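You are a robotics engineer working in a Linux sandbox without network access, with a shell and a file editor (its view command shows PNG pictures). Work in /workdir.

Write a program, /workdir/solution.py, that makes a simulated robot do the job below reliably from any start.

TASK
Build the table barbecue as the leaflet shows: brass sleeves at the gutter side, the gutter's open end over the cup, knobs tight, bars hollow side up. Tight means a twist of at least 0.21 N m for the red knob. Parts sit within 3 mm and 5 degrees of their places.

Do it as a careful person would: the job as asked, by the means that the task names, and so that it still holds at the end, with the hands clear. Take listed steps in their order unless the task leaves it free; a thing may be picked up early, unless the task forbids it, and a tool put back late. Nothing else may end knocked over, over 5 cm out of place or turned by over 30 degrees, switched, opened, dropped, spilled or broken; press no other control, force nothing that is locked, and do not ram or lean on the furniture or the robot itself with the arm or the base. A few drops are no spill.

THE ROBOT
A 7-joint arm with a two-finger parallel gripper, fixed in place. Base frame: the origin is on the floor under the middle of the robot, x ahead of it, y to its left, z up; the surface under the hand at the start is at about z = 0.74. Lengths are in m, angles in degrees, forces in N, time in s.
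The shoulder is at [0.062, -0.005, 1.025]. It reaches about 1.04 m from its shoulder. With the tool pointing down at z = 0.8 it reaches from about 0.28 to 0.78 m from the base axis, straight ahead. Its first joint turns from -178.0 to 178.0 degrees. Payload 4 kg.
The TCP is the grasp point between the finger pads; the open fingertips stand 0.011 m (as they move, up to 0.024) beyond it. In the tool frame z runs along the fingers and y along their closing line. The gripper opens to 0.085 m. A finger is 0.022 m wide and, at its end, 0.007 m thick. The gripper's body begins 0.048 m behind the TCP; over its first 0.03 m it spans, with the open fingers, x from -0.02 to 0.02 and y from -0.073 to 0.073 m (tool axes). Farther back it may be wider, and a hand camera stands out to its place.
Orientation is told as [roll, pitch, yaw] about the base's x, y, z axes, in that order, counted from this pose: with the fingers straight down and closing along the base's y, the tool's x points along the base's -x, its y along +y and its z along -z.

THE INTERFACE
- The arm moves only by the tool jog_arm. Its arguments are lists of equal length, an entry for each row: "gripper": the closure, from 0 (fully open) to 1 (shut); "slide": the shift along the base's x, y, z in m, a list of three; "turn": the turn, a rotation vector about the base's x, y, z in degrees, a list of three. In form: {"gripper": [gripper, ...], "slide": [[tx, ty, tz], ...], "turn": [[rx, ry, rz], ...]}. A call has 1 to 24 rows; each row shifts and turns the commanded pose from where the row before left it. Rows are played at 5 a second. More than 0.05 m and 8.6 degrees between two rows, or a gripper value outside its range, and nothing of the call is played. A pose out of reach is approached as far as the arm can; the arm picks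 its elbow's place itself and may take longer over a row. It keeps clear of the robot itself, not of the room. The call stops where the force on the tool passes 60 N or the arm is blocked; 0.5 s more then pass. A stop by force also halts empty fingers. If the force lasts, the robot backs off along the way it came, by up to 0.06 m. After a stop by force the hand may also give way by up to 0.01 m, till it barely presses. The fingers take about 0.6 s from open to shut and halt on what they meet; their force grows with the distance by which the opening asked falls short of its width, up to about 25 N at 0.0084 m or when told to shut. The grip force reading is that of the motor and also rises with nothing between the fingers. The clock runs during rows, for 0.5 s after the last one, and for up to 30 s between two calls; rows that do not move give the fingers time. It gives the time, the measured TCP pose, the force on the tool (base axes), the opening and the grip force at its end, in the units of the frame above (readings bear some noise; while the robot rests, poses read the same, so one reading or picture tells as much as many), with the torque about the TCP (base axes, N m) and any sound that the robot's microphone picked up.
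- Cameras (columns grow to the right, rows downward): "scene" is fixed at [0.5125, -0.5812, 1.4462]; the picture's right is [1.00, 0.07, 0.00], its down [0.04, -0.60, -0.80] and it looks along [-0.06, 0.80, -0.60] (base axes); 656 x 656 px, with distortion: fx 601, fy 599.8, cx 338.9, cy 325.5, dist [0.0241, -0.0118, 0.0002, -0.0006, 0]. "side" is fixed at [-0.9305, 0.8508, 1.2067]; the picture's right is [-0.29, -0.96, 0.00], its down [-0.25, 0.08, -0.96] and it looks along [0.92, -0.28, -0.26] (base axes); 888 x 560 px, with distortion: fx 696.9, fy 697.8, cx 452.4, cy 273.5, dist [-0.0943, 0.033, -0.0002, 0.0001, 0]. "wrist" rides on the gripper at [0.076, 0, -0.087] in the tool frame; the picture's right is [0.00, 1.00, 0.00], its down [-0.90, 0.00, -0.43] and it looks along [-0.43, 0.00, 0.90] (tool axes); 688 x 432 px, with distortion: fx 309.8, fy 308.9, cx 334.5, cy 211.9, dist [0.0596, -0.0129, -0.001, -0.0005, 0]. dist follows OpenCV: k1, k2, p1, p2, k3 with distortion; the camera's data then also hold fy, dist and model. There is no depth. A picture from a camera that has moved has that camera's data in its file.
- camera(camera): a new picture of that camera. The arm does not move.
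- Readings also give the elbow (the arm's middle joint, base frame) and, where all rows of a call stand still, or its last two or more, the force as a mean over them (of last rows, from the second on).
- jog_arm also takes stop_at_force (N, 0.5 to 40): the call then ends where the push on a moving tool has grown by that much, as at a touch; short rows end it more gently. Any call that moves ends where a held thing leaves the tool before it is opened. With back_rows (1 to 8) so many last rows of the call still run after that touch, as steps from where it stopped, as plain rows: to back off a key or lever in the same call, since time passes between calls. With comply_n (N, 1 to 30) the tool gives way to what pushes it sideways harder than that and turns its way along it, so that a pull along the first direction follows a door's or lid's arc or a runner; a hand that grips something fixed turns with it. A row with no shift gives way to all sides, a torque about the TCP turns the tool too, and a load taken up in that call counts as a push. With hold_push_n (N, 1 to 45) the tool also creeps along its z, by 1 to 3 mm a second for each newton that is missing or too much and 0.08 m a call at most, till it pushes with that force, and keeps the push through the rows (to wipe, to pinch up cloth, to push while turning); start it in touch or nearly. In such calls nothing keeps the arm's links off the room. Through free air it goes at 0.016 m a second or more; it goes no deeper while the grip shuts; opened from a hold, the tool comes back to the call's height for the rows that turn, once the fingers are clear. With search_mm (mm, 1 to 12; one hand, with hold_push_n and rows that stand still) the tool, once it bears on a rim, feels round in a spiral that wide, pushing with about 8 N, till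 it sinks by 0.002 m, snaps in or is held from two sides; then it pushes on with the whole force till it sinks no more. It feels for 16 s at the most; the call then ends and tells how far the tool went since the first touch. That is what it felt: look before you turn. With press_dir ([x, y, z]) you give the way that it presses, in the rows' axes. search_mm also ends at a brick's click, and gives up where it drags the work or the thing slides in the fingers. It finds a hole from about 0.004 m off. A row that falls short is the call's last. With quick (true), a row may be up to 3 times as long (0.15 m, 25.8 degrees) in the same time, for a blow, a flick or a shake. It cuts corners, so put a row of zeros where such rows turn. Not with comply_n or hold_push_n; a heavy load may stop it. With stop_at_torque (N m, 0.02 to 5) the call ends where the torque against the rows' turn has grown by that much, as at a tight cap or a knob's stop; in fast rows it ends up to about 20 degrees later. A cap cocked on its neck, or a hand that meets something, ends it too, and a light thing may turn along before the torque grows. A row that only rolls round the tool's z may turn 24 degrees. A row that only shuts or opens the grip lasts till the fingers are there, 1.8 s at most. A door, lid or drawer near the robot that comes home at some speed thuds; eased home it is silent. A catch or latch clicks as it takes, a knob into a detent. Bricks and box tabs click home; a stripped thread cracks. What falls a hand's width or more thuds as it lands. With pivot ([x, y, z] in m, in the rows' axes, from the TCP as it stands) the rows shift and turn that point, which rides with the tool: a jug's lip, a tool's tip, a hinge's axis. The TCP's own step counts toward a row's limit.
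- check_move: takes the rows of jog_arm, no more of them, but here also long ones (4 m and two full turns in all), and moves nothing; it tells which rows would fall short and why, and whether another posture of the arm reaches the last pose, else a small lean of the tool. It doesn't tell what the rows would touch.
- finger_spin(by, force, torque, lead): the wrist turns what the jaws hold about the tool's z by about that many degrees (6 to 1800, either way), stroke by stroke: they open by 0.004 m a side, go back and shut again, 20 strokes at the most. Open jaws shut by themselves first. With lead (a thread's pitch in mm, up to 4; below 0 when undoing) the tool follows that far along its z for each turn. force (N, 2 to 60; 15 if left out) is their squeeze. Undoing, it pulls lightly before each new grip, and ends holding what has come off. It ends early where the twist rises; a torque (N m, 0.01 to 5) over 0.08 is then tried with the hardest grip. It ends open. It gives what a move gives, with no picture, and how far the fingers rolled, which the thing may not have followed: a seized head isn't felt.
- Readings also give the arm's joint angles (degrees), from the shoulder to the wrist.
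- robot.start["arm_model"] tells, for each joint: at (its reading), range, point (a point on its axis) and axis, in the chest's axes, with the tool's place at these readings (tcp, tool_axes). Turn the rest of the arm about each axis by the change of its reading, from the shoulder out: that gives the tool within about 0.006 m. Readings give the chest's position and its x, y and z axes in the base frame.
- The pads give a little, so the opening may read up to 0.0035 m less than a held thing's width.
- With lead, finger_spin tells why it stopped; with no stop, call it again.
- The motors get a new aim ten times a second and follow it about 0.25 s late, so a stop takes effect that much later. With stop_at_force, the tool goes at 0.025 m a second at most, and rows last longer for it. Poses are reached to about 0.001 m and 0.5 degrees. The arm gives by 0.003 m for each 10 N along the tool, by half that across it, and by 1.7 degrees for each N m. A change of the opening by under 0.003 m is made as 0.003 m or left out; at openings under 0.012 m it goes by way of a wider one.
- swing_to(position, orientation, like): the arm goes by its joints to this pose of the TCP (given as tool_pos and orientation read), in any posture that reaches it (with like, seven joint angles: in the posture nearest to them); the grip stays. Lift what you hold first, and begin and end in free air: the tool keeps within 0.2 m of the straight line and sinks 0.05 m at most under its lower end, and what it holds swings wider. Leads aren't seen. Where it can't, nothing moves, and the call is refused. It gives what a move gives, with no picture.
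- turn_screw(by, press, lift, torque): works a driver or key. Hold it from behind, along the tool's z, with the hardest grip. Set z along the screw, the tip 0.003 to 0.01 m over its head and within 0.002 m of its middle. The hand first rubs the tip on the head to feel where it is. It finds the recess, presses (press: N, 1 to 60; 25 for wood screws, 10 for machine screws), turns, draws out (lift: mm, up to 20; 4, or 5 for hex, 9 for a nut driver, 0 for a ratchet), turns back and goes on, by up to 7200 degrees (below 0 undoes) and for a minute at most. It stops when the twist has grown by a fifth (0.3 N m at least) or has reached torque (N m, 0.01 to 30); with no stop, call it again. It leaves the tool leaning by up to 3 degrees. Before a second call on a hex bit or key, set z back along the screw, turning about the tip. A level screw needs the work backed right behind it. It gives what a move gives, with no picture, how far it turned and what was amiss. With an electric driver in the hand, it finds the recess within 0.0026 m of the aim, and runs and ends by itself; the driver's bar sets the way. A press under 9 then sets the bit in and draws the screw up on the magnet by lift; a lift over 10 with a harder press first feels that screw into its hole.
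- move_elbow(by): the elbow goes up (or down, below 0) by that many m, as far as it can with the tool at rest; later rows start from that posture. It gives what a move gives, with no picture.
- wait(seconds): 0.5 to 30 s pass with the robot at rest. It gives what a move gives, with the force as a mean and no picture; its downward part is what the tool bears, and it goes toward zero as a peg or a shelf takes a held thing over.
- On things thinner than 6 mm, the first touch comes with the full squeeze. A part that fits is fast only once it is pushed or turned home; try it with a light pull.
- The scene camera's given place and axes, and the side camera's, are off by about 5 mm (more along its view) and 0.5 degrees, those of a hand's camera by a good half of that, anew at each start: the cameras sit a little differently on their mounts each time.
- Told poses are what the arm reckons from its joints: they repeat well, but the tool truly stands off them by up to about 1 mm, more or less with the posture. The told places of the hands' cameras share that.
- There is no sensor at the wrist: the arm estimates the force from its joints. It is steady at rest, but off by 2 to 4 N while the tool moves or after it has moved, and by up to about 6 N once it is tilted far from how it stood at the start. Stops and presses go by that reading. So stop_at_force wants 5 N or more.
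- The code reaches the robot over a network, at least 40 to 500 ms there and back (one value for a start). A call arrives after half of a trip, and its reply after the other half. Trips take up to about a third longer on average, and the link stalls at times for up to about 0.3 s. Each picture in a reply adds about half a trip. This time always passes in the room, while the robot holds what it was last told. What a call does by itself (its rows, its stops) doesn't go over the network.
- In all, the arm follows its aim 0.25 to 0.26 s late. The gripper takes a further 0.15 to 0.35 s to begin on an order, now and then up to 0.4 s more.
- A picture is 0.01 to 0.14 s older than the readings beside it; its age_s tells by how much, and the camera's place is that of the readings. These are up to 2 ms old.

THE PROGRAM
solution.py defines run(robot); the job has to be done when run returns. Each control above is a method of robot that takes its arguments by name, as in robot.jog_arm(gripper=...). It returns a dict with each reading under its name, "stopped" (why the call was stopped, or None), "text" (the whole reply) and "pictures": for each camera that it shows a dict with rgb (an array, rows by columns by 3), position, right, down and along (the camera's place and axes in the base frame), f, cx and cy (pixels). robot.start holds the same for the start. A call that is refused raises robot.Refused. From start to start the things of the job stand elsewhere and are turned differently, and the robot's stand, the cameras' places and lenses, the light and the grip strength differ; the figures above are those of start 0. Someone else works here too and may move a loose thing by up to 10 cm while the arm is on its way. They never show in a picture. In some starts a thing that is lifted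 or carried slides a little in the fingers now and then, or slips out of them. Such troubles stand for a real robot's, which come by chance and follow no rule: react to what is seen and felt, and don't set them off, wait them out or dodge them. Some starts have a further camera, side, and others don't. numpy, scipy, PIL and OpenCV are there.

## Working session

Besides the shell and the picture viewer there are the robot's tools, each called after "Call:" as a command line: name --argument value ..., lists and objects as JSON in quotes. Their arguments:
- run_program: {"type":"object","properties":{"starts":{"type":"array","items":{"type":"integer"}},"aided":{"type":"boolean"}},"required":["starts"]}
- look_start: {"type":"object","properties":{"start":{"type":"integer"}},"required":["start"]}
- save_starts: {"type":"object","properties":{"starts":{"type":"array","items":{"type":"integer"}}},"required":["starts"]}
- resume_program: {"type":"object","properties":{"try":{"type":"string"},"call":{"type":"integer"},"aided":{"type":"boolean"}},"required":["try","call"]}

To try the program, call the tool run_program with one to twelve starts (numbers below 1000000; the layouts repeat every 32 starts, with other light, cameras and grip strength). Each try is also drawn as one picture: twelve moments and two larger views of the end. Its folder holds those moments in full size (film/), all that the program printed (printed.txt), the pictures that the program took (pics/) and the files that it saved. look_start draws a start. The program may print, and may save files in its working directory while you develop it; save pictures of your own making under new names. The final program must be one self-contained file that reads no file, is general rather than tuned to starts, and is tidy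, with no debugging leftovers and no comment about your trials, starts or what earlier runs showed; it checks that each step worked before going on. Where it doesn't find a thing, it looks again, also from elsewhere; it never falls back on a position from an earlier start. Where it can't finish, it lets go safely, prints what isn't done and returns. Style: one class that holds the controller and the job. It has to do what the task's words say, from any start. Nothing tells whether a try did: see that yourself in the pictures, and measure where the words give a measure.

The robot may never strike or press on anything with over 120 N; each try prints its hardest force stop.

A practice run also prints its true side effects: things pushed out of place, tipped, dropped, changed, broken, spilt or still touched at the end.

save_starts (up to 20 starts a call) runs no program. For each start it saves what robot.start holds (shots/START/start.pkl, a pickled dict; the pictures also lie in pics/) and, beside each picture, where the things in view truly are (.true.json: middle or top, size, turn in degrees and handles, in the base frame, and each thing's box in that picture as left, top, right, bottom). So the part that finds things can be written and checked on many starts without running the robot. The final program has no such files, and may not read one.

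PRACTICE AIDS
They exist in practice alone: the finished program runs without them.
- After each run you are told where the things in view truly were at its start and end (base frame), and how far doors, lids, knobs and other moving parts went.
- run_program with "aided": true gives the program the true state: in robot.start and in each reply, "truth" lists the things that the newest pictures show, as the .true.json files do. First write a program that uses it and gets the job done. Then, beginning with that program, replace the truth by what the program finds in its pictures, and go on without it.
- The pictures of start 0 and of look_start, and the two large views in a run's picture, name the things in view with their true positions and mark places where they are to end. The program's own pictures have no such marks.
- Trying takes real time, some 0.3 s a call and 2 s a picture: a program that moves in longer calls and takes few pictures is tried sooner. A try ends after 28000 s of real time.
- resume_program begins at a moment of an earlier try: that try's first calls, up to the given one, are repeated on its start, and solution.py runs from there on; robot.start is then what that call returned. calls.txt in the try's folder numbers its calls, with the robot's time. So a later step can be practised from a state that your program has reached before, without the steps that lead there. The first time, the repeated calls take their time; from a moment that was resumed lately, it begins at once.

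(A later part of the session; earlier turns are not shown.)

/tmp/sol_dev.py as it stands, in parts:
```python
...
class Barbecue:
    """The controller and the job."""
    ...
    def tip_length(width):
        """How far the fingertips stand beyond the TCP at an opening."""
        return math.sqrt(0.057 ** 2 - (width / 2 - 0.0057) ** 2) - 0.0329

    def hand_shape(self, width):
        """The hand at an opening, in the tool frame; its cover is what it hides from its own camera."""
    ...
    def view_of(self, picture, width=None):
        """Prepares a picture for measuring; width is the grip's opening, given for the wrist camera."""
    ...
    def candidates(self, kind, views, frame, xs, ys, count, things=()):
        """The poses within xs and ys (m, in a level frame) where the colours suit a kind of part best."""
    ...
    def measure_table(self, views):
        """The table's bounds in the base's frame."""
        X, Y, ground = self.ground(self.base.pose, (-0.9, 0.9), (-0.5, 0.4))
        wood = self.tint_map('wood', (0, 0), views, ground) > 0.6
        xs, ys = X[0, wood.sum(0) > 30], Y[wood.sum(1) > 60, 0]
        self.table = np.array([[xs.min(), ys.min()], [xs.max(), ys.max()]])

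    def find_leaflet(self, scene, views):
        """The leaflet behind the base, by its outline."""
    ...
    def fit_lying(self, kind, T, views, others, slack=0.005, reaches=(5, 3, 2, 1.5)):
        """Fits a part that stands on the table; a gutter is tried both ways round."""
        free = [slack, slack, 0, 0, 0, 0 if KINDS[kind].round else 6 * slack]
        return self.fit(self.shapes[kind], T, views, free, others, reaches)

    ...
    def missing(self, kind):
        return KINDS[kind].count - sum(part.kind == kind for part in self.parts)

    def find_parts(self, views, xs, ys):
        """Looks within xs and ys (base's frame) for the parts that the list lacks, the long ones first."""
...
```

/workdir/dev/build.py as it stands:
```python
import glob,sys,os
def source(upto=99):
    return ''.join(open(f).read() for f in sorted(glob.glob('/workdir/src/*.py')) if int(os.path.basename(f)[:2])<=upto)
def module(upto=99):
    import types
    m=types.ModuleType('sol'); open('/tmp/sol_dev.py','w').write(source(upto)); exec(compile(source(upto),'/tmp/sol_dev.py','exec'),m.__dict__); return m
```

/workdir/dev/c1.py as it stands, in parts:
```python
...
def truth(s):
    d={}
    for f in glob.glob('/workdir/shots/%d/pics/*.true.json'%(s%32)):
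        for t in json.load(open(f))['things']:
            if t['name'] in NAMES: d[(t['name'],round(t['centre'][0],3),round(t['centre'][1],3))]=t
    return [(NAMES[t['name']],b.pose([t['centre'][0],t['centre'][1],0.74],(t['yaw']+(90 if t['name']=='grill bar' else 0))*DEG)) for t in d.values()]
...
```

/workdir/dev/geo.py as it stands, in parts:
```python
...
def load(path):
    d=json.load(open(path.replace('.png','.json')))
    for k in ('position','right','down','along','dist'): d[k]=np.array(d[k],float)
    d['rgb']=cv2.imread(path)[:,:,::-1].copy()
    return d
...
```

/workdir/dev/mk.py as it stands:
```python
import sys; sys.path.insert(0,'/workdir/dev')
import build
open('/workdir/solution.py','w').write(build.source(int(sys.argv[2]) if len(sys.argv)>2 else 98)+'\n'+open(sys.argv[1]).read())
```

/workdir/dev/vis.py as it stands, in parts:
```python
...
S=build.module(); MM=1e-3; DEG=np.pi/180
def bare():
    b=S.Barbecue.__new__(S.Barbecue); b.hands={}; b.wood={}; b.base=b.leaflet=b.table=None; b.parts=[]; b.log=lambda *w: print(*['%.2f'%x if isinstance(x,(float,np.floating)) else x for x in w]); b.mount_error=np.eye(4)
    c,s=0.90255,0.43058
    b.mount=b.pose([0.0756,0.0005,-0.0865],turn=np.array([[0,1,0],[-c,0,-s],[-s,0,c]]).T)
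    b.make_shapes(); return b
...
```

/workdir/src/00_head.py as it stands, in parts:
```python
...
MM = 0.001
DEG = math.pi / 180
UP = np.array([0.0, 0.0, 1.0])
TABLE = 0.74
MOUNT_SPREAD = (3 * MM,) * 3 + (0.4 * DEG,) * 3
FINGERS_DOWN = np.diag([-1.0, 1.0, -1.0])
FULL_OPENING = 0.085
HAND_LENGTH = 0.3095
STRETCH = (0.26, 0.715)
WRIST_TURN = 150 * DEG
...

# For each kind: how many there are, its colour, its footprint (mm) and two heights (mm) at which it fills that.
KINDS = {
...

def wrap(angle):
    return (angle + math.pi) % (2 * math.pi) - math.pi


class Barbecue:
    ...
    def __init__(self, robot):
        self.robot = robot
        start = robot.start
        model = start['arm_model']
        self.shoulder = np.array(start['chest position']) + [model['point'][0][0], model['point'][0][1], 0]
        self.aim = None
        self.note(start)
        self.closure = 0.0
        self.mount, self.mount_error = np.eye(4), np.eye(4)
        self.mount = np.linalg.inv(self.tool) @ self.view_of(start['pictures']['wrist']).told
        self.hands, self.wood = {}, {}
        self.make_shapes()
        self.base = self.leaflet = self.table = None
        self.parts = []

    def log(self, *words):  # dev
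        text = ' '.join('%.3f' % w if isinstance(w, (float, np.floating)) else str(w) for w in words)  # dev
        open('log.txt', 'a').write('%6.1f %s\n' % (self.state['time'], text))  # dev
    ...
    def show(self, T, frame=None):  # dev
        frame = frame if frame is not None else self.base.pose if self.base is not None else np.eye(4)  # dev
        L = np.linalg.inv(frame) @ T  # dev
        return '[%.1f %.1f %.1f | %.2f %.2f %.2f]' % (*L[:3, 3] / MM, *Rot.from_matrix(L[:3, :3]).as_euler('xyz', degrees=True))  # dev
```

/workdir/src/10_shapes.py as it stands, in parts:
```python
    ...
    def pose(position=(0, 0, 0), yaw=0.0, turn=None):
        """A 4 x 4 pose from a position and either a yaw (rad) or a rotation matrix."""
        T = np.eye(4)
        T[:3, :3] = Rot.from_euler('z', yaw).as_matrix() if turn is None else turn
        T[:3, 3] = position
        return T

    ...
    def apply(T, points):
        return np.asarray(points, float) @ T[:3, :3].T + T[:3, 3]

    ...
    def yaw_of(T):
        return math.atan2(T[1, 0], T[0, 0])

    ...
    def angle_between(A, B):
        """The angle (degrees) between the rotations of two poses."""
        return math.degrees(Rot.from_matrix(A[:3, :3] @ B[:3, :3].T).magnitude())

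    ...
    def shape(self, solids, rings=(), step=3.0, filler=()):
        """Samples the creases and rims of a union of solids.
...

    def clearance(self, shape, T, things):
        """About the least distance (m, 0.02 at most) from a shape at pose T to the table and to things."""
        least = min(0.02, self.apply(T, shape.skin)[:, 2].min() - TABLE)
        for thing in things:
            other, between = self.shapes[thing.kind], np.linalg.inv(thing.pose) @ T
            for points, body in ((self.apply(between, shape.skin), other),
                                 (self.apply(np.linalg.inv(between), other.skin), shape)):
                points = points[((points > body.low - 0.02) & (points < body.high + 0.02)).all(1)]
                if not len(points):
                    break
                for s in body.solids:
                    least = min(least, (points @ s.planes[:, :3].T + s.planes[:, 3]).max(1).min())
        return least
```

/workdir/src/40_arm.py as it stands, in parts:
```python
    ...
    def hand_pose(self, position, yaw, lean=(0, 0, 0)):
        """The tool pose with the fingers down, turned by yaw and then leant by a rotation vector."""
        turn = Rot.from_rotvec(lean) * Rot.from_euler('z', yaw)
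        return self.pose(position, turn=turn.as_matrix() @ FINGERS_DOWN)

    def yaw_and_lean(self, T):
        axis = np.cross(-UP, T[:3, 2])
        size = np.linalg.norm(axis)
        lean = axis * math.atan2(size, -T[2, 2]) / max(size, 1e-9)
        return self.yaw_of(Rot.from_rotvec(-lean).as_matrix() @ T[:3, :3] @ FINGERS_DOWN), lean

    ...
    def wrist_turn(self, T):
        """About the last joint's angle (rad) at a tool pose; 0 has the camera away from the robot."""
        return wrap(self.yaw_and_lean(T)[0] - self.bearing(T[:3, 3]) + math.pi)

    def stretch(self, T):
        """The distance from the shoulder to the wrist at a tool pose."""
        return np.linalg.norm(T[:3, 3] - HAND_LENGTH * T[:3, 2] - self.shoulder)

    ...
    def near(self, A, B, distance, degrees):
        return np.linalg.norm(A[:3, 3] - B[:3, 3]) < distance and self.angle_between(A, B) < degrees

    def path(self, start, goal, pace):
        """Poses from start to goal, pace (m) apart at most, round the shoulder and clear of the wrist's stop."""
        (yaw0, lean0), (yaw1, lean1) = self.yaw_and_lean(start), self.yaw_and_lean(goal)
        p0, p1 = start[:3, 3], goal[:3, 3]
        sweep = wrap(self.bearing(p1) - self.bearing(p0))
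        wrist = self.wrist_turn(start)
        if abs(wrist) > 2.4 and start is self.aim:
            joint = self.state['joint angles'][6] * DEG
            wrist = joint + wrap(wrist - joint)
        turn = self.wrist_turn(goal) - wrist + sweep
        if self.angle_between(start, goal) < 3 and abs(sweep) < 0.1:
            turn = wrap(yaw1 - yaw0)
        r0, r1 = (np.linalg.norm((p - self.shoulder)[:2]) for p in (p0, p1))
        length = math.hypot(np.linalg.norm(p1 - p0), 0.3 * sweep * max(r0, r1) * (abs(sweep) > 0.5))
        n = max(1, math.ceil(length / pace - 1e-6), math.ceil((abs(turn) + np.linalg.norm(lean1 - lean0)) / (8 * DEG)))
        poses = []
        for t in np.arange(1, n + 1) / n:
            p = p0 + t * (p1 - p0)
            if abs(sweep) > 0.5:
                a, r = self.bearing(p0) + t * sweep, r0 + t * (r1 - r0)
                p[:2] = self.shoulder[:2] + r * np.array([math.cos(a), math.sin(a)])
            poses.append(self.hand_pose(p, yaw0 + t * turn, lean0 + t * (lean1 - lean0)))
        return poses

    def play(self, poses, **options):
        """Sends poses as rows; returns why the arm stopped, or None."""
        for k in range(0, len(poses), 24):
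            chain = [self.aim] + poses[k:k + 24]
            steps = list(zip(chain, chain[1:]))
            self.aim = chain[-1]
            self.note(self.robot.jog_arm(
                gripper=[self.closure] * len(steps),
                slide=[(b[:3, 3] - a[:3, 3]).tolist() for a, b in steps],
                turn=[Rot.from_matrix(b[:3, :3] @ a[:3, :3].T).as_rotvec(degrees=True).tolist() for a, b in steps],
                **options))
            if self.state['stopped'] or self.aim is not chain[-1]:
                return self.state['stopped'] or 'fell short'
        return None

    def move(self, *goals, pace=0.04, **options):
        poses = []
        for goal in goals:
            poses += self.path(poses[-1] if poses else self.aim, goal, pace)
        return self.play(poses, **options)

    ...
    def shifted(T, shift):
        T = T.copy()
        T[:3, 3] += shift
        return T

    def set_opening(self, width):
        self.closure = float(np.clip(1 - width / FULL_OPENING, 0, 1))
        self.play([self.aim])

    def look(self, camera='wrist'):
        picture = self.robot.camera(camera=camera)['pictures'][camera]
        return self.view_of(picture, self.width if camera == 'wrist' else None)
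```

```bash
cd /workdir && python3 - <<'EOF'
s=open('src/00_head.py').read()
a=s.index("# For each kind:"); c=s.index("def wrap")
s=s[:a]+'''# For each kind: how many there are, its colour, its footprint, two heights at which it fills that footprint,
# and how far over its foot the fingertips stay (all in mm).
KINDS = {
    'base': Obj(count=1, tint='grey', size=(300, 190), levels=(22, 46), round=False),
    'brick': Obj(count=2, tint='clay', size=(200, 55), levels=(2, 20), round=False, tips=7),
    'gutter': Obj(count=1, tint='copper', size=(250, 26), levels=(4, 18), round=False, tips=4),
    'bar': Obj(count=6, tint='grey', size=(230, 24), levels=(15, 21), round=False, tips=9),
    'rail': Obj(count=2, tint='grey', size=(300, 18), levels=(3, 11), round=False, tips=2.5),
    'knob': Obj(count=4, tint='red', size=(26.5, 26.5), levels=(4, 20), round=True, tips=4),
    'cup': Obj(count=1, tint='grey', size=(35, 35), levels=(32, 34), round=True, tips=11),
    'brass sleeve': Obj(count=2, tint='brass', size=(21, 21), levels=(5, 20), round=True, tips=4),
    'black sleeve': Obj(count=2, tint='grey', size=(21, 21), levels=(5, 30), round=True, tips=9)}

# The leaflet's steps. Places are in mm in the base's frame: x towards the cup's end, y away from the gutter's side.
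# Each has the height over it at which the part meets what holds it.
STEPS = ([('brick', (0, y, 25), 4.5) for y in (40.4, -40.4)]
         + [('cup', (131.6, -120, 9), 6.5), ('gutter', (0, -116, 55), 5.5)]
         + [('brass sleeve', (x, -80, 50), 48) for x in (-135, 135)]
         + [('black sleeve', (x, 80, 50), 58) for x in (-135, 135)]
         + [('rail', (0, 80, 82), 26), ('rail', (0, -80, 72), 26)]
         + [('knob', (x, y, z), 10) for y, z in ((80, 98), (-80, 88)) for x in (-135, 135)]
         + [('bar', (x, 0, 79.3), 9) for x in range(-100, 101, 40)])
BAR_SLOPE = math.atan2(10, 160)


'''+s[c:]
s=s.replace("self.parts = []","self.parts, self.held = [], None")
open('src/00_head.py','w').write(s)

s=open('src/40_arm.py').read()
a=s.index("    def path("); c=s.index("    def play(")
s=s[:a]+'''    def within_reach(self, T):
        """A tool pose, moved level towards or away from the shoulder as far as it takes to reach it."""
        wrist = T[:3, 3] - HAND_LENGTH * T[:3, 2] - self.shoulder
        out = math.hypot(wrist[0], wrist[1])
        allowed = math.sqrt(max(np.clip(np.linalg.norm(wrist), *STRETCH) ** 2 - wrist[2] ** 2, 0))
        return self.shifted(T, (allowed / out - 1) * wrist * (1, 1, 0))

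    def path(self, start, goal, pace):
        """Poses from start to goal, pace (m) apart at most, round the shoulder and clear of the wrist's stop."""
        (yaw0, lean0), (yaw1, lean1) = self.yaw_and_lean(start), self.yaw_and_lean(goal)
        lean0, lean1 = Rot.from_euler('z', -yaw0).apply(lean0), Rot.from_euler('z', -yaw1).apply(lean1)
        p0, p1 = start[:3, 3], goal[:3, 3]
        sweep = wrap(self.bearing(p1) - self.bearing(p0))
        wrist = self.wrist_turn(start)
        if abs(wrist) > 2.4:
            joint = self.state['joint angles'][6] * DEG
            wrist = joint + wrap(wrist - joint) if self.angle_between(start, self.tool) < 10 else wrist
        turn = self.wrist_turn(goal) - wrist + sweep
        if self.angle_between(start, goal) < 12 and abs(sweep) < 0.2:
            turn = wrap(yaw1 - yaw0)
        r0, r1 = (np.linalg.norm((p - self.shoulder)[:2]) for p in (p0, p1))
        length = math.hypot(np.linalg.norm(p1 - p0), 0.3 * sweep * max(r0, r1) * (abs(sweep) > 0.5))
        n = max(1, math.ceil(length / pace - 1e-6), math.ceil((abs(turn) + np.linalg.norm(lean1 - lean0)) / (8 * DEG)))
        poses = []
        for t in np.arange(1, n + 1) / n:
            p = p0 + t * (p1 - p0)
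            if abs(sweep) > 0.5:
                a, r = self.bearing(p0) + t * sweep, r0 + t * (r1 - r0)
                p[:2] = self.shoulder[:2] + r * np.array([math.cos(a), math.sin(a)])
            yaw = yaw0 + t * turn
            poses.append(self.hand_pose(p, yaw, Rot.from_euler('z', yaw).apply(lean0 + t * (lean1 - lean0))))
        return poses

    def room(self, T):
        """The clearance of the hand, and of what it holds, at a tool pose."""
        things = self.things(but=self.held and self.held.part)
        least = self.clearance(self.hand_shape(self.width), T, things)
        if self.held:
            least = min(least, self.clearance(self.shapes[self.held.part.kind], T @ self.held.grip, things))
        return least

    def travel(self, goal):
        """Goes to a pose: up as far as it takes, low over all that stands in the way, and straight down."""
        pace = 0.03 if self.held else 0.04
        way = [self.aim] + self.path(self.aim, goal, 0.6 * pace)
        rises = []
        for T in way:
            rise = 0.0
            while rise < 0.2 and self.room(self.within_reach(self.shifted(T, rise * UP))) < 0.016:
                rise += 0.008
            rises.append(T[2, 3] + rise)
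        steps = np.arange(len(way))
        heights = [np.max(rises - 0.012 * np.maximum(np.abs(steps - k) - 2, 0)) for k in steps]
        heights = np.maximum([T[2, 3] for T in way], np.minimum(heights, max(rises)))
        way = [self.within_reach(self.shifted(T, (z - T[2, 3]) * UP)) for T, z in zip(way, heights)]
        return self.move(way[0], way[0], *way[1:], way[-1], goal, pace=pace)

'''+s[c:]
s=s.replace('''    def set_opening(self, width):
        self.closure = float(np.clip(1 - width / FULL_OPENING, 0, 1))
        self.play([self.aim])
''','''    def set_opening(self, width):
        self.closure = float(np.clip(1 - width / FULL_OPENING, 0, 1))
        self.play([self.aim])

    def settle(self, goal, tolerance=0.3 * MM):
        """Brings the measured pose onto a goal nearby."""
        self.move(goal, pace=0.01)
        for _ in range(3):
            if self.near(self.tool, goal, tolerance, 0.2):
                break
            error = Rot.from_matrix(goal[:3, :3] @ self.tool[:3, :3].T).as_rotvec()
            turn = Rot.from_rotvec(0.7 * error).as_matrix() @ self.aim[:3, :3]
            self.play([self.pose(self.aim[:3, 3] + 0.7 * (goal - self.tool)[:3, 3], turn=turn)])
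''')
s+='''    def viewpoint(self, target, height, turn=0.0):
        """A tool pose, height (m) over the table, that has a point in the clear middle of the wrist picture."""
        bearing, out = self.bearing(target), np.linalg.norm((target - self.shoulder)[:2])
        away = np.array([math.cos(bearing), math.sin(bearing), 0])
        lean = np.clip((out - 0.38) / 0.3, 0, 1.3) * 25 * DEG * (1 if abs(turn) < 1 else 0.4)
        T = self.hand_pose([0, 0, TABLE + height], bearing - math.pi + turn, lean * np.cross(away, UP))
        eye = T @ self.mount
        ray = eye[:3, :3] @ [0, -0.12, 1]
        seen = eye[:3, 3] + ray * (target[2] - eye[2, 3]) / ray[2]
        return self.within_reach(self.shifted(T, (target - seen) * (1, 1, 0)))

    def look_at(self, target, height, turn=0.0):
        goal = self.viewpoint(np.asarray(target), height, turn)
        self.travel(goal) if self.leaflet else self.move(goal)
        return self.look()

'''
open('src/40_arm.py','w').write(s)
EOF
cat > src/50_survey.py <<'EOF'
    # ------------------------------------------------------------------ survey

    def guess_base(self, views, xs, ys):
        """The best fit of the base within xs and ys (m, robot's frame), or None."""
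        fits = [self.fit(self.shapes['base'], guess.pose @ self.pose(yaw=flip), views,
                         [0.02, 0.02, 0.003, 0.004, 0.004, 0.05], reaches=(10, 7, 5, 4, 3, 2))
                for guess in self.candidates('base', views, self.pose(TABLE * UP), xs, ys, 3) for flip in (0, math.pi)]
        best = max(fits, key=lambda fit: fit.share * min(fit.seen, 400), default=None)
        self.log('guess', [round(f.share, 2) for f in fits])  # dev
        return self.pose([*best.pose[:2, 3], TABLE], self.yaw_of(best.pose)) if best and best.share > 0.26 else None

    def measure_base(self, rough):
        """Looks at the base from five sides, which also tells how the wrist camera sits. True if it was there."""
        turns = [130, 60, 0, -60, -130][::1 if self.wrist_turn(self.aim) > 0 else -1]
        views = [self.look_at(rough[:3, 3] + 0.03 * UP, 0.2, turn * DEG) for turn in turns]
        x, y = rough[:2, 3]
        guesses = self.candidates('base', views, self.pose(TABLE * UP), (x - 0.12, x + 0.12), (y - 0.12, y + 0.12), 1)
        results = []
        for T in [guess.pose @ self.pose(yaw=flip) for guess in guesses for flip in (0, math.pi)]:
            self.mount_error = np.eye(4)
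            fit = self.fit(self.shapes['base'], T, views, [0.01, 0.01, 0.0005, 0.0005, 0.0005, 0.03],
                           reaches=(10, 8, 6, 5, 4, 3, 2, 2, 1.5), mount=True)
            front = np.concatenate([(e.weight * (np.abs(e.offset) < 1))[e.local[:, 1] < -0.1] for e in fit.edges])
            results.append((front.mean(), fit, self.mount_error))
            self.log('base', fit.share, front.mean(), self.show(fit.pose, np.eye(4)), self.show(self.mount_error, np.eye(4)))  # dev
        _, fit, self.mount_error = max(results, key=lambda result: result[0], default=(0, None, np.eye(4)))
        if fit is None or fit.share < 0.5:
            self.mount_error = np.eye(4)
            return None
        self.base = Obj(kind='base', pose=self.pose([*fit.pose[:2, 3], TABLE], self.yaw_of(fit.pose)))
        return views

    def find_base(self):
        """Finds the base, by the scene camera or else by a sweep of the wrist camera. Returns the views of it."""
        area = (-0.2, 1.0), (-0.9, 0.9)
        rough = self.guess_base([self.view_of(self.robot.start['pictures']['scene'])], *area)
        views = rough is not None and self.measure_base(rough)
        if not views:
            sweep = [self.look_at([*(self.shoulder[:2] + 0.55 * np.array([math.cos(a), math.sin(a)])), TABLE], 0.3)
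                     for a in np.arange(-60, 91, 30) * DEG]
            rough = self.guess_base(sweep, *area)
            views = rough is not None and self.measure_base(rough)
        return views

    def table_views(self, turn=0.0):
        """Wrist pictures that cover the table."""
        spots = [(-0.46, -0.08), (-0.28, -0.15), (0, -0.22), (0.28, -0.15), (0.47, -0.08), (0.32, 0.08)]
        spots = self.apply(self.base.pose, np.c_[spots, np.zeros(len(spots))])
        if np.linalg.norm(spots[0] - self.aim[:3, 3]) > np.linalg.norm(spots[-1] - self.aim[:3, 3]):
            spots = spots[::-1]
        return [self.look_at(spot, 0.26, turn) for spot in spots]

    def survey(self):
        """Finds the base, the leaflet, the table and the parts. False without the base."""
        self.set_opening(FULL_OPENING)
        views = self.find_base()
        if not views:
            return False
        views += self.table_views()
        self.measure_table(views)
        self.find_leaflet(self.look('scene'), views)
        self.find_parts(views, *self.table.T)
        for part in self.parts:  # dev
            self.log(part.kind, self.show(part.pose))  # dev
        return True

EOF
cat > src/60_plan.py <<'EOF'
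    # ------------------------------------------------------------------ planning

    @staticmethod
    def grip_width(kind):
        return KINDS[kind].size[1] * MM

    def grip_pose(self, kind, pitch, offset=0.0):
        """The tool in a part's frame: the camera towards +x, the fingers pitched that way, offset (m) along x."""
        height = KINDS[kind].tips * MM + 0.011 * abs(math.sin(pitch))
        tips = [offset + (self.shapes[kind].high[2] - height) / 2 * math.tan(pitch), 0, height]
        return self.hand_pose(tips, math.pi, (0, -pitch, 0)) @ self.pose([0, 0, -self.tip_length(self.grip_width(kind))])

    def turnings(self, kind, T, either_way=True):
        """The poses at which a part looks as it does at T."""
        yaws = np.arange(0, 360, 15) if KINDS[kind].round else (0, 180) if either_way else (0,)
        return [T @ self.pose(yaw=yaw * DEG) for yaw in yaws]

    def strain(self, T, rise):
        """How awkward a tool pose, and the one that lies rise (m) over it, are for the arm; inf out of reach."""
        stretches = [self.stretch(T), self.stretch(self.shifted(T, rise * UP))]
        turn = abs(self.wrist_turn(T))
        if min(stretches) < STRETCH[0] or max(stretches) > STRETCH[1] or turn > WRIST_TURN:
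            return math.inf
        inward = -T[:2, 2] @ (T[:2, 3] - self.shoulder[:2]) / np.linalg.norm(T[:2, 3] - self.shoulder[:2])
        if inward > 0.12 + max(0, 0.55 - max(stretches)) * 2.5:
            return math.inf
        return (max(0, max(stretches) - 0.69) / 0.03 + max(0, 0.32 - min(stretches)) / 0.06
                + 0.2 * (turn / WRIST_TURN) ** 2 + max(0, turn - 120 * DEG))

    def best_hold(self, kind, poses, grip, rise, things, spare):
        """Of poses of a part, the one that the hand can best hold with a grip: (cost, pose)."""
        hand = self.hand_shape(self.grip_width(kind) + spare)
        best = (math.inf, None)
        for cost, T in sorted(((self.strain(T @ grip, rise), T) for T in poses), key=lambda entry: entry[0]):
            if cost >= best[0]:
                break
            if self.clearance(hand, T @ grip, []) > MM:
                room = self.clearance(hand, T @ grip, things, table=False)
                cost += max(0, 1 - room / 0.008) ** 2 if room > 0 else math.inf
                best = min(best, (cost, T), key=lambda entry: entry[0])
        return best

    def place_pose(self, kind, place):
        turn = Rot.from_euler('yz', [-BAR_SLOPE, math.pi / 2]) if kind == 'bar' else Rot.identity()
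        return self.base.pose @ self.pose(np.array(place) * MM, turn=turn.as_matrix())

    def rolled(self, T, roll):
        """A pose, tipped about its origin by roll (rad) so that its top comes towards the base's gutter side."""
        return self.pose(T[:3, 3], turn=Rot.from_rotvec(roll * self.base.pose[:3, 0]).as_matrix() @ T[:3, :3])

    def plan(self, part, step):
        """The best way to take a part and to bring it to a step's place with one grip, or None."""
        kind, things = part.kind, self.things(but=part)
        goals = self.turnings(kind, step.pose, kind != 'gutter')
        best = Obj(cost=math.inf)
        for pitch in np.arange(0, 46, 5) * DEG:
            grip = self.grip_pose(kind, pitch)
            cost, source = self.best_hold(kind, self.turnings(kind, part.pose, kind != 'gutter'), grip, 0.03, things, 0.008)
            cost += abs(pitch - 10 * DEG) / (40 * DEG)
            if cost >= best.cost:
                continue
            for roll in np.arange(0, MOST_ROLL.get(kind, 0) + 1) * DEG:
                poses = [self.shifted(self.rolled(T, roll), self.grip_width(kind) / 2 * math.sin(roll) * UP) for T in goals]
                more, goal = self.best_hold(kind, poses, grip, step.entry + 0.008, things, 0.006)
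                if cost + more + roll / (3 * DEG) < best.cost:
                    best = Obj(cost=cost + more + roll / (3 * DEG), part=part, grip=grip, source=source, goal=goal,
                               pitch=pitch, roll=roll)
        return best if best.cost < math.inf else None

EOF
python3 - <<'EOF'
s=open('/workdir/src/10_shapes.py').read()
s=s.replace("def clearance(self, shape, T, things):","def clearance(self, shape, T, things, table=True):")
s=s.replace("least = min(0.02, self.apply(T, shape.skin)[:, 2].min() - TABLE)","least = min(0.02, self.apply(T, shape.skin)[:, 2].min() - TABLE) if table else 0.02")
open('/workdir/src/10_shapes.py','w').write(s)
s=open('/workdir/src/00_head.py').read()
s=s.replace("BAR_SLOPE = math.atan2(10, 160)\n","BAR_SLOPE = math.atan2(10, 160)\nMOST_ROLL = {'brick': 10, 'rail': 20}\n")
s=s.replace("STRETCH = (0.26, 0.715)","STRETCH = (0.26, 0.725)")
open('/workdir/src/00_head.py','w').write(s)
EOF
cat > dev/p1.py <<'EOF'
from c1 import *
import time
bases=pickle.load(open('/workdir/v/bases.pkl','rb'))
def world(s):
    b=bare(); b.shoulder=np.array([0.06,0,1.025]); b.held=None
    T=bases[s]; b.base=S.Obj(kind='base',pose=b.pose([*T[:2,3],0.74],(-90 if s==9 else -45)*DEG))
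    b.leaflet=S.Obj(kind='leaflet',pose=b.base.pose@b.pose([-.03,.14,0]))
    b.table=np.array([[-.6,-.32],[.6,.3]])
    b.parts=[S.Obj(kind=k,pose=P,place=None) for k,P in truth(s)]
    for x,y in ((.25,0.02),(-.1,-.27),(0,-.3),(.1,-.28)): b.parts.append(S.Obj(kind='knob',pose=b.base.pose@b.pose([x,y,0]),place=None))
    return b
if __name__=='__main__':
  for s in range(32):
    b=world(s); out=[]; t0=time.time()
    for k,place,entry in S.STEPS:
        step=S.Obj(kind=k,pose=b.place_pose(k,place),entry=entry*MM)
        L=[p for p in b.parts if p.kind==k and p.place is None]
        plans=[q for q in (b.plan(p,step) for p in L) if q]
        if not L: out.append(k[:2]+'?'); continue
        if not plans: out.append(k[:2]+'-X'); p=L[0]
        else:
            q=min(plans,key=lambda q:q.cost); p=q.part; out.append('%s%d%s'%(k[:2],round(q.pitch/DEG),'r%d'%round(q.roll/DEG) if q.roll else ''))
        p.place=step; p.pose=step.pose
    print(s,' '.join(out),round(time.time()-t0))
EOF
cd dev && python3 p1.py
```

```text
0 br10 br10 cu15 gu10 br10 br10 bl15 bl15 ra10r5 ra10 kn15 kn15 kn10 kn10 ba10 ba10 ba10 ba10 ba10 ba30 10
1 br10 br10 cu10 gu10 br10 br0 bl10 bl10 ra10 ra10 kn10 kn10 kn10 kn20 ba10 ba10 ba10 ba10 ba10 ba10 10
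2 br10 br10 cu25 gu10 br10 br10 bl20 bl15 ra10r6 ra15 kn20 kn15 kn10 kn10 ba10 ba10 ba10 ba10 ba45 ba30 12
3 br10r5 br10 cu30 gu10 br10 br10 bl25 bl25 ra10r14 ra-X kn25 kn25 kn10 kn10 ba10 ba10 ba10 ba10 ba10 ba10 8
4 br10 br10 cu15 gu10 br10 br10 bl10 bl10 ra10 ra15 kn10 kn10 kn10 kn10 ba10 ba10 ba10 ba10 ba10 ba10 9
5 br10 br10 cu10 gu10 br10 br10 bl10 bl10 ra10 ra10 kn10 kn10 kn15 kn15 ba10 ba10 ba10 ba10 ba10 ba30 9
6 br10 br10 cu10 gu0 br10 br10 bl10 bl10 ra10 ra10 kn10 kn10 kn15 kn10 ba10 ba10 ba10 ba10 ba10 ba35 9
7 br10r6 br10 cu15 gu10 br10 br5 bl25 bl25 ra10r15 ra30 kn25 kn25 kn10 kn10 ba10 ba10 ba10 ba15 ba10 ba10 9
8 br10r5 br10 cu10 gu10 br10 br10 bl30 bl20 ra10r14 ra15 kn30 kn20 kn10 kn10 ba10 ba10 ba10 ba10 ba20 ba45 8
9 br10 br10 cu10 gu10 br20 br-X bl10 bl15 ra10 ra-X kn10 kn10 kn15 kn15 ba10 ba10 ba10 ba10 ba10 ba10 9
10 br10 br10 cu25 gu10 br10 br10 bl15 bl15 ra10r5 ra20 kn15 kn15 kn10 kn10 ba10 ba10 ba10 ba10 ba10 ba25 10
11 br10r6 br10 cu25 gu10 br10 br10 bl25 bl25 ra10r15 ra15 kn25 kn25 kn10 kn10 ba10 ba10 ba10 ba10 ba10 ba25 9
12 br10 br10 cu25 gu10 br10 br10 bl10 bl10 ra10 ra25 kn10 kn10 kn10 kn10 ba10 ba10 ba10 ba10 ba10 ba10 11
13 br10 br10 cu45 gu0 br10 br10 bl15 bl20 ra10r6 ra25 kn15 kn20 kn10 kn10 ba10 ba10 ba10 ba10 ba10 ba20 10
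14 br10 br10 cu15 gu10 br15 br10 bl10 bl10 ra10 ra10 kn10 kn10 kn10 kn10 ba10 ba10 ba10 ba10 ba10 ba10 11
15 br5 br10 cu15 gu10 br10 br10 bl20 bl20 ra10r10 ra25 kn20 kn20 kn10 kn10 ba10 ba10 ba10 ba10 ba10 ba20 11
16 br10r4 br10 cu20 gu10 br10 br10 bl25 bl25 ra10r13 ra25 kn25 kn20 kn10 kn10 ba10 ba10 ba10 ba10 ba10 ba20 7
17 br10 br10 cu15 gu10 br10 br10 bl15 bl25 ra15r8 ra-X kn15 kn25 kn10 kn10 ba10 ba10 ba10 ba10 ba10 ba10 7
18 br10 br10 cu20 gu10 br10 br10 bl15 bl15 ra10r5 ra15 kn15 kn15 kn10 kn10 ba10 ba10 ba10 ba10 ba10 ba20 9
19 br10 br10 cu10 gu10 br10 br10 bl20 bl15 ra10r6 ra10 kn20 kn15 kn10 kn10 ba10 ba10 ba10 ba10 ba10 ba25 9
20 br10 br10 cu15 gu30 br10 br10 bl15 bl15 ra10r5 ra30 kn15 kn15 kn10 kn10 ba10 ba10 ba10 ba10 ba10 ba10 10
21 br10 br10 cu10 gu10 br10 br10 bl10 bl10 ra10 ra25 kn10 kn10 kn10 kn10 ba10 ba10 ba10 ba10 ba10 ba10 11
22 br10 br10 cu35 gu10 br10 br10 bl15 bl20 ra10r6 ra30 kn15 kn20 kn10 kn10 ba10 ba10 ba10 ba10 ba10 ba10 11
23 br10 br20 cu10 gu10 br10 br10 bl10 bl10 ra10 ra10 kn10 kn10 kn10 kn15 ba10 ba10 ba10 ba10 ba10 ba10 10
24 br10 br10 cu40 gu40 br10 br10 bl10 bl20 ra20r4 ra45 kn10 kn20 kn10 kn10 ba10 ba10 ba10 ba10 ba10 ba10 9
25 br10 br10 cu30 gu10 br10 br10 bl15 bl15 ra10r4 ra40 kn15 kn10 kn10 kn10 ba10 ba10 ba10 ba10 ba10 ba35 9
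26 br5r5 br10 cu30 gu10 br10 br10 bl25 bl25 ra5r14 ra35 kn25 kn25 kn10 kn10 ba10 ba10 ba10 ba10 ba10 ba20 9
27 br10 br10 cu15 gu10 br10 br10 bl10 bl10 ra10 ra-X kn10 kn10 kn10 kn10 ba10 ba10 ba10 ba10 ba10 ba10 9
28 br10 br10 cu10 gu10 br10 br10 bl10 bl10 ra10 ra10 kn10 kn10 kn10 kn10 ba10 ba10 ba10 ba10 ba10 ba10 10
29 br10 br10 cu10 gu10 br10 br10 bl15 bl10 ra10 ra10 kn15 kn10 kn10 kn10 ba10 ba10 ba10 ba10 ba10 ba10 10
30 br10 br10 cu10 gu35 br10 br10 bl10 bl10 ra10 ra10 kn10 kn10 kn10 kn15 ba10 ba10 ba10 ba10 ba10 ba10 10
31 br10r7 br10 cu10 gu10 br10 br10 bl25 bl25 ra10r16 ra45 kn25 kn25 kn10 kn20 ba10 ba10 ba10 ba10 ba10 ba45 9
```

```bash
cd /workdir && cat > src/70_handle.py <<'EOF'
    # ------------------------------------------------------------------ taking and placing

    def recheck(self, part, views, slack=0.004):
        """Fits a part anew where it was last seen. True if it is still there."""
        fit = self.fit_lying(part.kind, part.pose, views, self.things(but=part), slack, (8, 5, 3, 2, 1.5))
        self.log('  recheck', part.kind, fit.share, fit.seen, self.show(fit.pose, part.pose))  # dev
        if fit.share < 0.4 or fit.seen < 40:
            return False
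        part.pose = fit.pose
        return True

    def take(self, plan):
        """Grips a part as planned and lifts it. True if it is in the hand."""
        part, width = plan.part, self.grip_width(plan.part.kind)
        way_round = np.linalg.inv(part.pose) @ plan.source
        self.closure = 0.0
        self.travel(self.within_reach(self.shifted(plan.source @ plan.grip, 0.11 * UP)))
        views = [self.look()]
        if not self.recheck(part, views):
            return False
        self.closure = 1 - (width + 0.008) / FULL_OPENING
        rise = self.shapes[part.kind].high[2] - KINDS[part.kind].tips * MM + 0.008
        self.move(self.shifted(part.pose @ way_round @ plan.grip, rise * UP), pace=0.025)
        if not self.recheck(part, [self.look()], 0.002):
            return False
        source = part.pose @ way_round
        goal = source @ plan.grip
        self.settle(self.shifted(goal, rise * UP), 0.6 * MM)
        stop = self.move(goal, pace=0.005, stop_at_force=8)
        self.log('  down', stop, self.show(self.tool, goal), self.state['force'])  # dev
        self.set_opening(width - 0.012)
        self.log('  shut', self.width / MM, self.state['gripper_force'], self.state['force'])  # dev
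        if abs(self.width - width + 0.001) > 0.004:
            return False
        grip = np.linalg.inv(plan.grip)
        grip[:3, 3] = (np.linalg.inv(self.tool) @ source)[:3, 3] * (1, 0, 1)
        self.held = Obj(part=part, grip=grip)
        self.see_held([self.look()])  # dev
        stop = self.move(self.within_reach(self.shifted(self.aim, 0.035 * UP)), pace=0.012)
        self.log('  lifted', stop, self.width / MM, self.state['force'], self.state['ft_torque'])  # dev
        self.see_held([self.look()])
        return True

    def see_held(self, views):
        """Measures how the part sits in the hand."""
        part, view = self.held.part, views[-1]
        free = [0.002, 0.0004, 0.001, 0.005, 0.02, 0 if KINDS[part.kind].round else 0.004]
        T = view.tool @ self.held.grip
        fit = self.fit(self.shapes[part.kind], T, [view], free, (), (10, 6, 4, 3, 2))
        self.log('  held', fit.share, fit.seen, self.show(fit.pose, T), (fit.doubt * 1000).round(2))  # dev
        self.held.grip = np.linalg.inv(view.tool) @ fit.pose

    def see_base(self, views):
        """The base's pose as it shows from here."""
        others = [part for part in self.parts if not (self.held and part is self.held.part)]
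        if self.held:
            others.append(Obj(kind=self.held.part.kind, pose=views[-1].tool @ self.held.grip))
        fit = self.fit(self.shapes['base'], self.base.pose, views, [0.001, 0.001, 0.0005, 0.0005, 0.0005, 0.0005], others, (6, 4, 3, 2))
        self.log('  base', fit.share, fit.seen, self.show(fit.pose), (fit.doubt * 1000).round(2))  # dev
        return fit.pose

    def put(self, plan, step):
        """Brings the held part to its place and lets it go."""
        part = plan.part
        local = np.linalg.inv(self.base.pose) @ plan.goal

        def tool_for(base, rise):
            return self.shifted(base @ local, rise * UP) @ np.linalg.inv(self.held.grip)

        stop = self.travel(self.within_reach(tool_for(self.base.pose, step.entry + 0.02)))
        self.log('  carried', stop, self.width / MM)  # dev
        view = self.look()
        self.see_held([view])
        base = self.see_base([view])
        self.settle(tool_for(base, step.entry + 0.004))
        view = self.look()
        self.see_held([view])
        base = self.see_base([view])
        self.settle(tool_for(base, step.entry + 0.003))
        self.log('  over', self.show(self.tool @ self.held.grip, base @ local), self.state['force'])  # dev
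        goal = self.shifted(self.aim, -(step.entry + 0.004) * UP)
        stop = self.move(goal, pace=0.003, stop_at_force=8)
        self.log('  set', stop, self.show(self.tool @ self.held.grip, base @ local), self.state['force'], self.state['ft_torque'])  # dev
        self.see_held([self.look()])  # dev
        if part.kind == 'knob':
            return
        self.set_opening(self.grip_width(part.kind) + 0.006)
        self.held = None
        part.pose, part.place = plan.goal, step
        self.move(self.within_reach(self.shifted(self.aim, 0.04 * UP)), pace=0.015)
        self.closure = 0.0
        self.move(self.within_reach(self.shifted(self.aim, 0.06 * UP)))
        view = self.look()
        fit = self.fit(self.shapes[part.kind], part.pose, [view], [0.002, 0.002, 0.001, 0.01, 0.01, 0.01], self.things(but=part), (6, 4, 3, 2))
        self.log('  placed', fit.share, fit.seen, self.show(fit.pose, self.see_base([view]) @ local))  # dev

    def install(self, step):
        plans = [self.plan(part, step) for part in self.parts if part.kind == step.kind and part.place is None]
        plan = min((plan for plan in plans if plan), key=lambda plan: plan.cost)
        self.log('STEP', step.kind, self.show(step.pose), 'pitch', plan.pitch / DEG, 'roll', plan.roll / DEG, self.show(plan.source))  # dev
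        if self.take(plan):
            self.put(plan, step)
            return True

    def steps(self):
        return [Obj(kind=kind, pose=self.place_pose(kind, place), entry=entry * MM) for kind, place, entry in STEPS]

EOF
cat > dev/x3.py <<'EOF'
def run(robot):
    import pickle
    b=Barbecue(robot)
    b.survey()
    for k,step in enumerate(b.steps()[:10]):
        if not b.install(step): break
        pickle.dump(dict(base=b.base,leaflet=b.leaflet,table=b.table,parts=b.parts,mount_error=b.mount_error,wood=b.wood,mount=b.mount),open('state%d.pkl'%k,'wb'))
EOF
python3 dev/mk.py dev/x3.py
```

```text
(no output)
```

Call:
run_program --starts '[1]'

```text
start 1: the program ran to its end; ended at 60 s after 29 calls; force stops 0; side effects: none; picture: runs/010_start1/film.png
truly, at the start (base frame, m): firebrick middle [0.522, 0.131, 0.751], turned 47.0 degrees; firebrick middle [0.578, 0.035, 0.751], turned 44.0 degrees; fat cup middle [0.743, 0.193, 0.757], turned 118.0 degrees; fat gutter middle [0.337, 0.262, 0.75], turned -45.0 degrees; notched rail middle [0.647, 0.021, 0.748], turned 45.0 degrees; short brass sleeve middle [0.182, 0.291, 0.751], turned -131.0 degrees; short brass sleeve middle [0.19, 0.348, 0.751], turned 143.0 degrees; notched rail middle [0.706, -0.079, 0.748], turned 13.0 degrees; long black sleeve middle [0.375, 0.161, 0.756], turned 28.0 degrees; long black sleeve middle [0.442, 0.145, 0.756], turned 36.0 degrees; grill bar middle [0.22, 0.457, 0.751], turned -44.0 degrees; grill bar middle [0.202, 0.513, 0.751], turned -43.0 degrees; grill bar middle [0.122, 0.497, 0.751], turned -44.0 degrees; grill bar middle [0.09, 0.534, 0.751], turned -41.0 degrees; grill bar middle [0.071, 0.599, 0.751], turned -45.0 degrees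; grill bar middle [0.008, 0.659, 0.751], turned -51.0 degrees
truly, at the end (base frame, m): firebrick middle [0.568, 0.173, 0.751], turned 47.0 degrees; firebrick middle [0.578, 0.035, 0.751], turned 44.0 degrees; fat cup middle [0.743, 0.193, 0.757], turned 118.0 degrees; fat gutter middle [0.337, 0.262, 0.75], turned -45.0 degrees; notched rail middle [0.647, 0.021, 0.748], turned 45.0 degrees; short brass sleeve middle [0.182, 0.291, 0.751], turned -131.0 degrees; short brass sleeve middle [0.19, 0.348, 0.751], turned 143.0 degrees; notched rail middle [0.706, -0.079, 0.748], turned 13.0 degrees; long black sleeve middle [0.375, 0.161, 0.756], turned 28.0 degrees; long black sleeve middle [0.442, 0.145, 0.756], turned 36.0 degrees; grill bar middle [0.22, 0.457, 0.751], turned -44.0 degrees; grill bar middle [0.202, 0.513, 0.751], turned -43.0 degrees; grill bar middle [0.122, 0.497, 0.751], turned -44.0 degrees; grill bar middle [0.09, 0.534, 0.751], turned -41.0 degrees; grill bar middle [0.071, 0.599, 0.751], turned -45.0 degrees; grill bar middle [0.008, 0.659, 0.751], turned -51.0 degrees
```

```bash
cd /workdir && grep -v "^ *[0-9.]*     " runs/010_start1/log.txt; cat runs/010_start1/calls.txt | tail -12 | cut -c1-200
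```

```text
   1.2 guess [np.float64(0.08), np.float64(0.07), np.float64(0.66), np.float64(0.72), np.float64(0.24), np.float64(0.23)]
  16.7 base 0.648 0.035 [458.2 389.2 738.7 | -0.00 0.01 135.24] [-1.7 1.4 8.1 | -0.36 -0.06 -0.24]
  16.7 base 0.699 0.667 [458.2 389.1 738.7 | -0.01 -0.01 -44.71] [-2.0 1.1 8.0 | -0.40 -0.01 -0.25]
  34.5 leaflet 0.795 [5.8 114.1 0.1 | -1.99 -0.04 -0.14] 0.437 303 [9.7 127.0 -0.4 | -1.90 0.02 1.85]
  34.5 bar [-510.5 -127.3 0.0 | -0.00 0.00 83.39]
  34.5 bar [-423.9 -125.0 -0.0 | -0.00 -0.00 90.26]
  34.5 rail [393.6 -129.1 0.0 | -0.00 -0.00 89.88]
  34.5 bar [-365.5 -157.1 0.0 | -0.00 0.00 94.86]
  34.5 rail [505.4 -157.4 0.0 | -0.00 -0.00 57.77]
  34.5 bar [-315.5 -161.2 0.0 | 0.00 -0.00 90.49]
  34.5 bar [-218.8 -120.8 0.0 | -0.00 0.00 90.61]
  34.5 bar [-270.6 -94.0 0.0 | -0.00 0.00 91.83]
  34.5 brick [225.2 -139.2 -0.0 | -0.00 -0.00 92.52]
  34.5 gutter [1.2 -175.6 -0.0 | 0.00 0.00 -0.07]
  34.5 brick [333.3 -167.5 -0.0 | 0.00 -0.00 90.10]
  34.5 black sleeve [100.1 -221.0 0.0 | 0.00 -0.00 -0.00]
  34.5 black sleeve [158.4 -185.7 -0.0 | -0.00 0.00 -0.00]
  34.5 cup [339.7 60.2 -0.0 | -0.00 -0.00 -0.00]
  34.5 brass sleeve [-162.7 -218.6 0.0 | 0.00 0.00 0.00]
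  34.5 brass sleeve [-127.9 -264.8 -0.0 | -0.00 -0.00 -0.00]
  34.5 knob [208.9 -287.8 -0.0 | -0.00 0.00 0.00]
  34.5 knob [249.7 71.5 -0.0 | 0.00 0.00 -0.00]
  34.5 knob [53.1 -276.8 -0.0 | -0.00 0.00 -0.00]
  34.5 knob [0.4 -241.2 -0.0 | 0.00 0.00 0.00]
  34.5 STEP brick [0.0 40.4 25.0 | 0.00 0.00 0.00] pitch 10.000 roll 0.000 [225.2 -139.2 -0.0 | -0.00 -0.00 92.52]
  58.5   recheck brick 0.612 172 [0.1 -2.3 -0.0 | 0.00 0.00 -0.30]
  60.1   recheck brick 0.051 120 [0.0 -0.5 -0.0 | 0.00 0.00 -0.19]
18 29.9 s jog_arm
19 30.0 s camera
20 33.0 s jog_arm
21 33.0 s camera
22 34.5 s jog_arm
23 34.7 s camera
24 36.1 s camera
25 56.1 s jog_arm
26 58.5 s jog_arm
27 58.5 s camera
28 60.1 s jog_arm
29 60.2 s camera
```

```bash
cd /workdir && python3 - <<'EOF'
import json,glob
zs=set()
for f in glob.glob('shots/*/pics/000_scene.true.json'):
    for t in json.load(open(f))['things']:
        if t['name']=='firebrick': zs.add((t['centre'][2],tuple(t['size'])))
print(zs)
s=open('src/00_head.py').read()
s=s.replace("MOUNT_SPREAD = (3 * MM,) * 3 + (0.4 * DEG,) * 3","MOUNT_SPREAD = (3 * MM, 3 * MM, 6 * MM) + (0.4 * DEG,) * 3")
open('src/00_head.py','w').write(s)
s=open('src/50_survey.py').read()
s=s.replace("[0.01, 0.01, 0.0005, 0.0005, 0.0005, 0.03]","[0.01, 0.01, 0, 0, 0, 0.03]")
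s+='''    def rescan(self, views, bounds):
        """Forgets the loose parts within bounds (base's frame) and finds them anew. True if none is missing."""
        back = np.linalg.inv(self.base.pose)
        self.parts = [part for part in self.parts if part.place or not (
            (self.apply(back, part.pose[:3, 3])[:2] > bounds[0]) & (self.apply(back, part.pose[:3, 3])[:2] < bounds[1])).all()]
        self.find_parts(views, *(bounds + [[-0.01], [0.01]]).T)
        self.log('rescan', {kind: self.missing(kind) for kind in list(KINDS)[1:] if self.missing(kind)})  # dev
        return not any(self.missing(kind) for kind in list(KINDS)[1:])

    def look_again(self, near=None):
        """Brings the list of parts up to date: first around a point, then, while one is missing, all over the table."""
        self.closure = 0.0
        if near is not None:
            middle = self.apply(np.linalg.inv(self.base.pose), near)[:2]
            spot = np.array([*near[:2], TABLE])
            views = [self.look_at(spot, 0.22, turn * DEG) for turn in (0, 50)]
            if self.rescan(views, np.clip([middle - 0.13, middle + 0.13], *self.table)):
                return
        views = []
        for turn in (0, -70):
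            views += self.table_views(turn * DEG)
            if self.rescan(views, self.table):
                return

'''
open('src/50_survey.py','w').write(s)
s=open('src/70_handle.py').read()
a=s.index("    def install"); c=s.index("    def steps")
s=s[:a]+'''    def install(self, step):
        for _ in range(3):
            plans = [self.plan(part, step) for part in self.parts if part.kind == step.kind and part.place is None]
            plan = min((plan for plan in plans if plan), key=lambda plan: plan.cost)
            self.log('STEP', step.kind, self.show(step.pose), 'pitch', plan.pitch / DEG, 'roll', plan.roll / DEG, self.show(plan.source))  # dev
            if self.take(plan):
                self.put(plan, step)
                return True
            self.look_again(plan.part.pose[:3, 3])

'''+s[c:]
open('src/70_handle.py','w').write(s)
EOF
python3 dev/mk.py dev/x3.py
```

```text
{(0.751, (0.2, 0.055, 0.022))}
```

Call:
run_program --starts '[1]'

```text
start 1: the program ran to its end; ended at 402 s after 325 calls; force stops 0; side effects: none; picture: runs/011_start1/film.png
truly, at the start (base frame, m): firebrick middle [0.522, 0.131, 0.751], turned 47.0 degrees; firebrick middle [0.578, 0.035, 0.751], turned 44.0 degrees; fat cup middle [0.743, 0.193, 0.757], turned 118.0 degrees; fat gutter middle [0.337, 0.262, 0.75], turned -45.0 degrees; notched rail middle [0.647, 0.021, 0.748], turned 45.0 degrees; short brass sleeve middle [0.182, 0.291, 0.751], turned -131.0 degrees; short brass sleeve middle [0.19, 0.348, 0.751], turned 143.0 degrees; notched rail middle [0.706, -0.079, 0.748], turned 13.0 degrees; long black sleeve middle [0.375, 0.161, 0.756], turned 28.0 degrees; long black sleeve middle [0.442, 0.145, 0.756], turned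 36.0 degrees; grill bar middle [0.22, 0.457, 0.751], turned -44.0 degrees; grill bar middle [0.202, 0.513, 0.751], turned -43.0 degrees; grill bar middle [0.122, 0.497, 0.751], turned -44.0 degrees; grill bar middle [0.09, 0.534, 0.751], turned -41.0 degrees; grill bar middle [0.071, 0.599, 0.751], turned -45.0 degrees; grill bar middle [0.008, 0.659, 0.751], turned -51.0 degrees
truly, at the end (base frame, m): firebrick middle [0.489, 0.417, 0.775], turned -45.0 degrees; firebrick middle [0.43, 0.36, 0.775], turned -45.0 degrees; fat cup middle [0.468, 0.21, 0.766], turned 163.0 degrees; fat gutter middle [0.377, 0.307, 0.8], turned -45.0 degrees; notched rail middle [0.402, 0.332, 0.82], turned -45.0 degrees; short brass sleeve middle [0.498, 0.237, 0.801], turned 97.0 degrees; short brass sleeve middle [0.307, 0.428, 0.801], turned 127.0 degrees; notched rail middle [0.516, 0.446, 0.83], turned -45.0 degrees; long black sleeve middle [0.611, 0.349, 0.806], turned -26.0 degrees; long black sleeve middle [0.42, 0.54, 0.806], turned 82.0 degrees; grill bar middle [0.22, 0.457, 0.751], turned -44.0 degrees; grill bar middle [0.202, 0.513, 0.751], turned -43.0 degrees; grill bar middle [0.122, 0.497, 0.751], turned -44.0 degrees; grill bar middle [0.09, 0.534, 0.751], turned -41.0 degrees; grill bar middle [0.071, 0.599, 0.751], turned -45.0 degrees; grill bar middle [0.008, 0.659, 0.751], turned -51.0 degrees
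```

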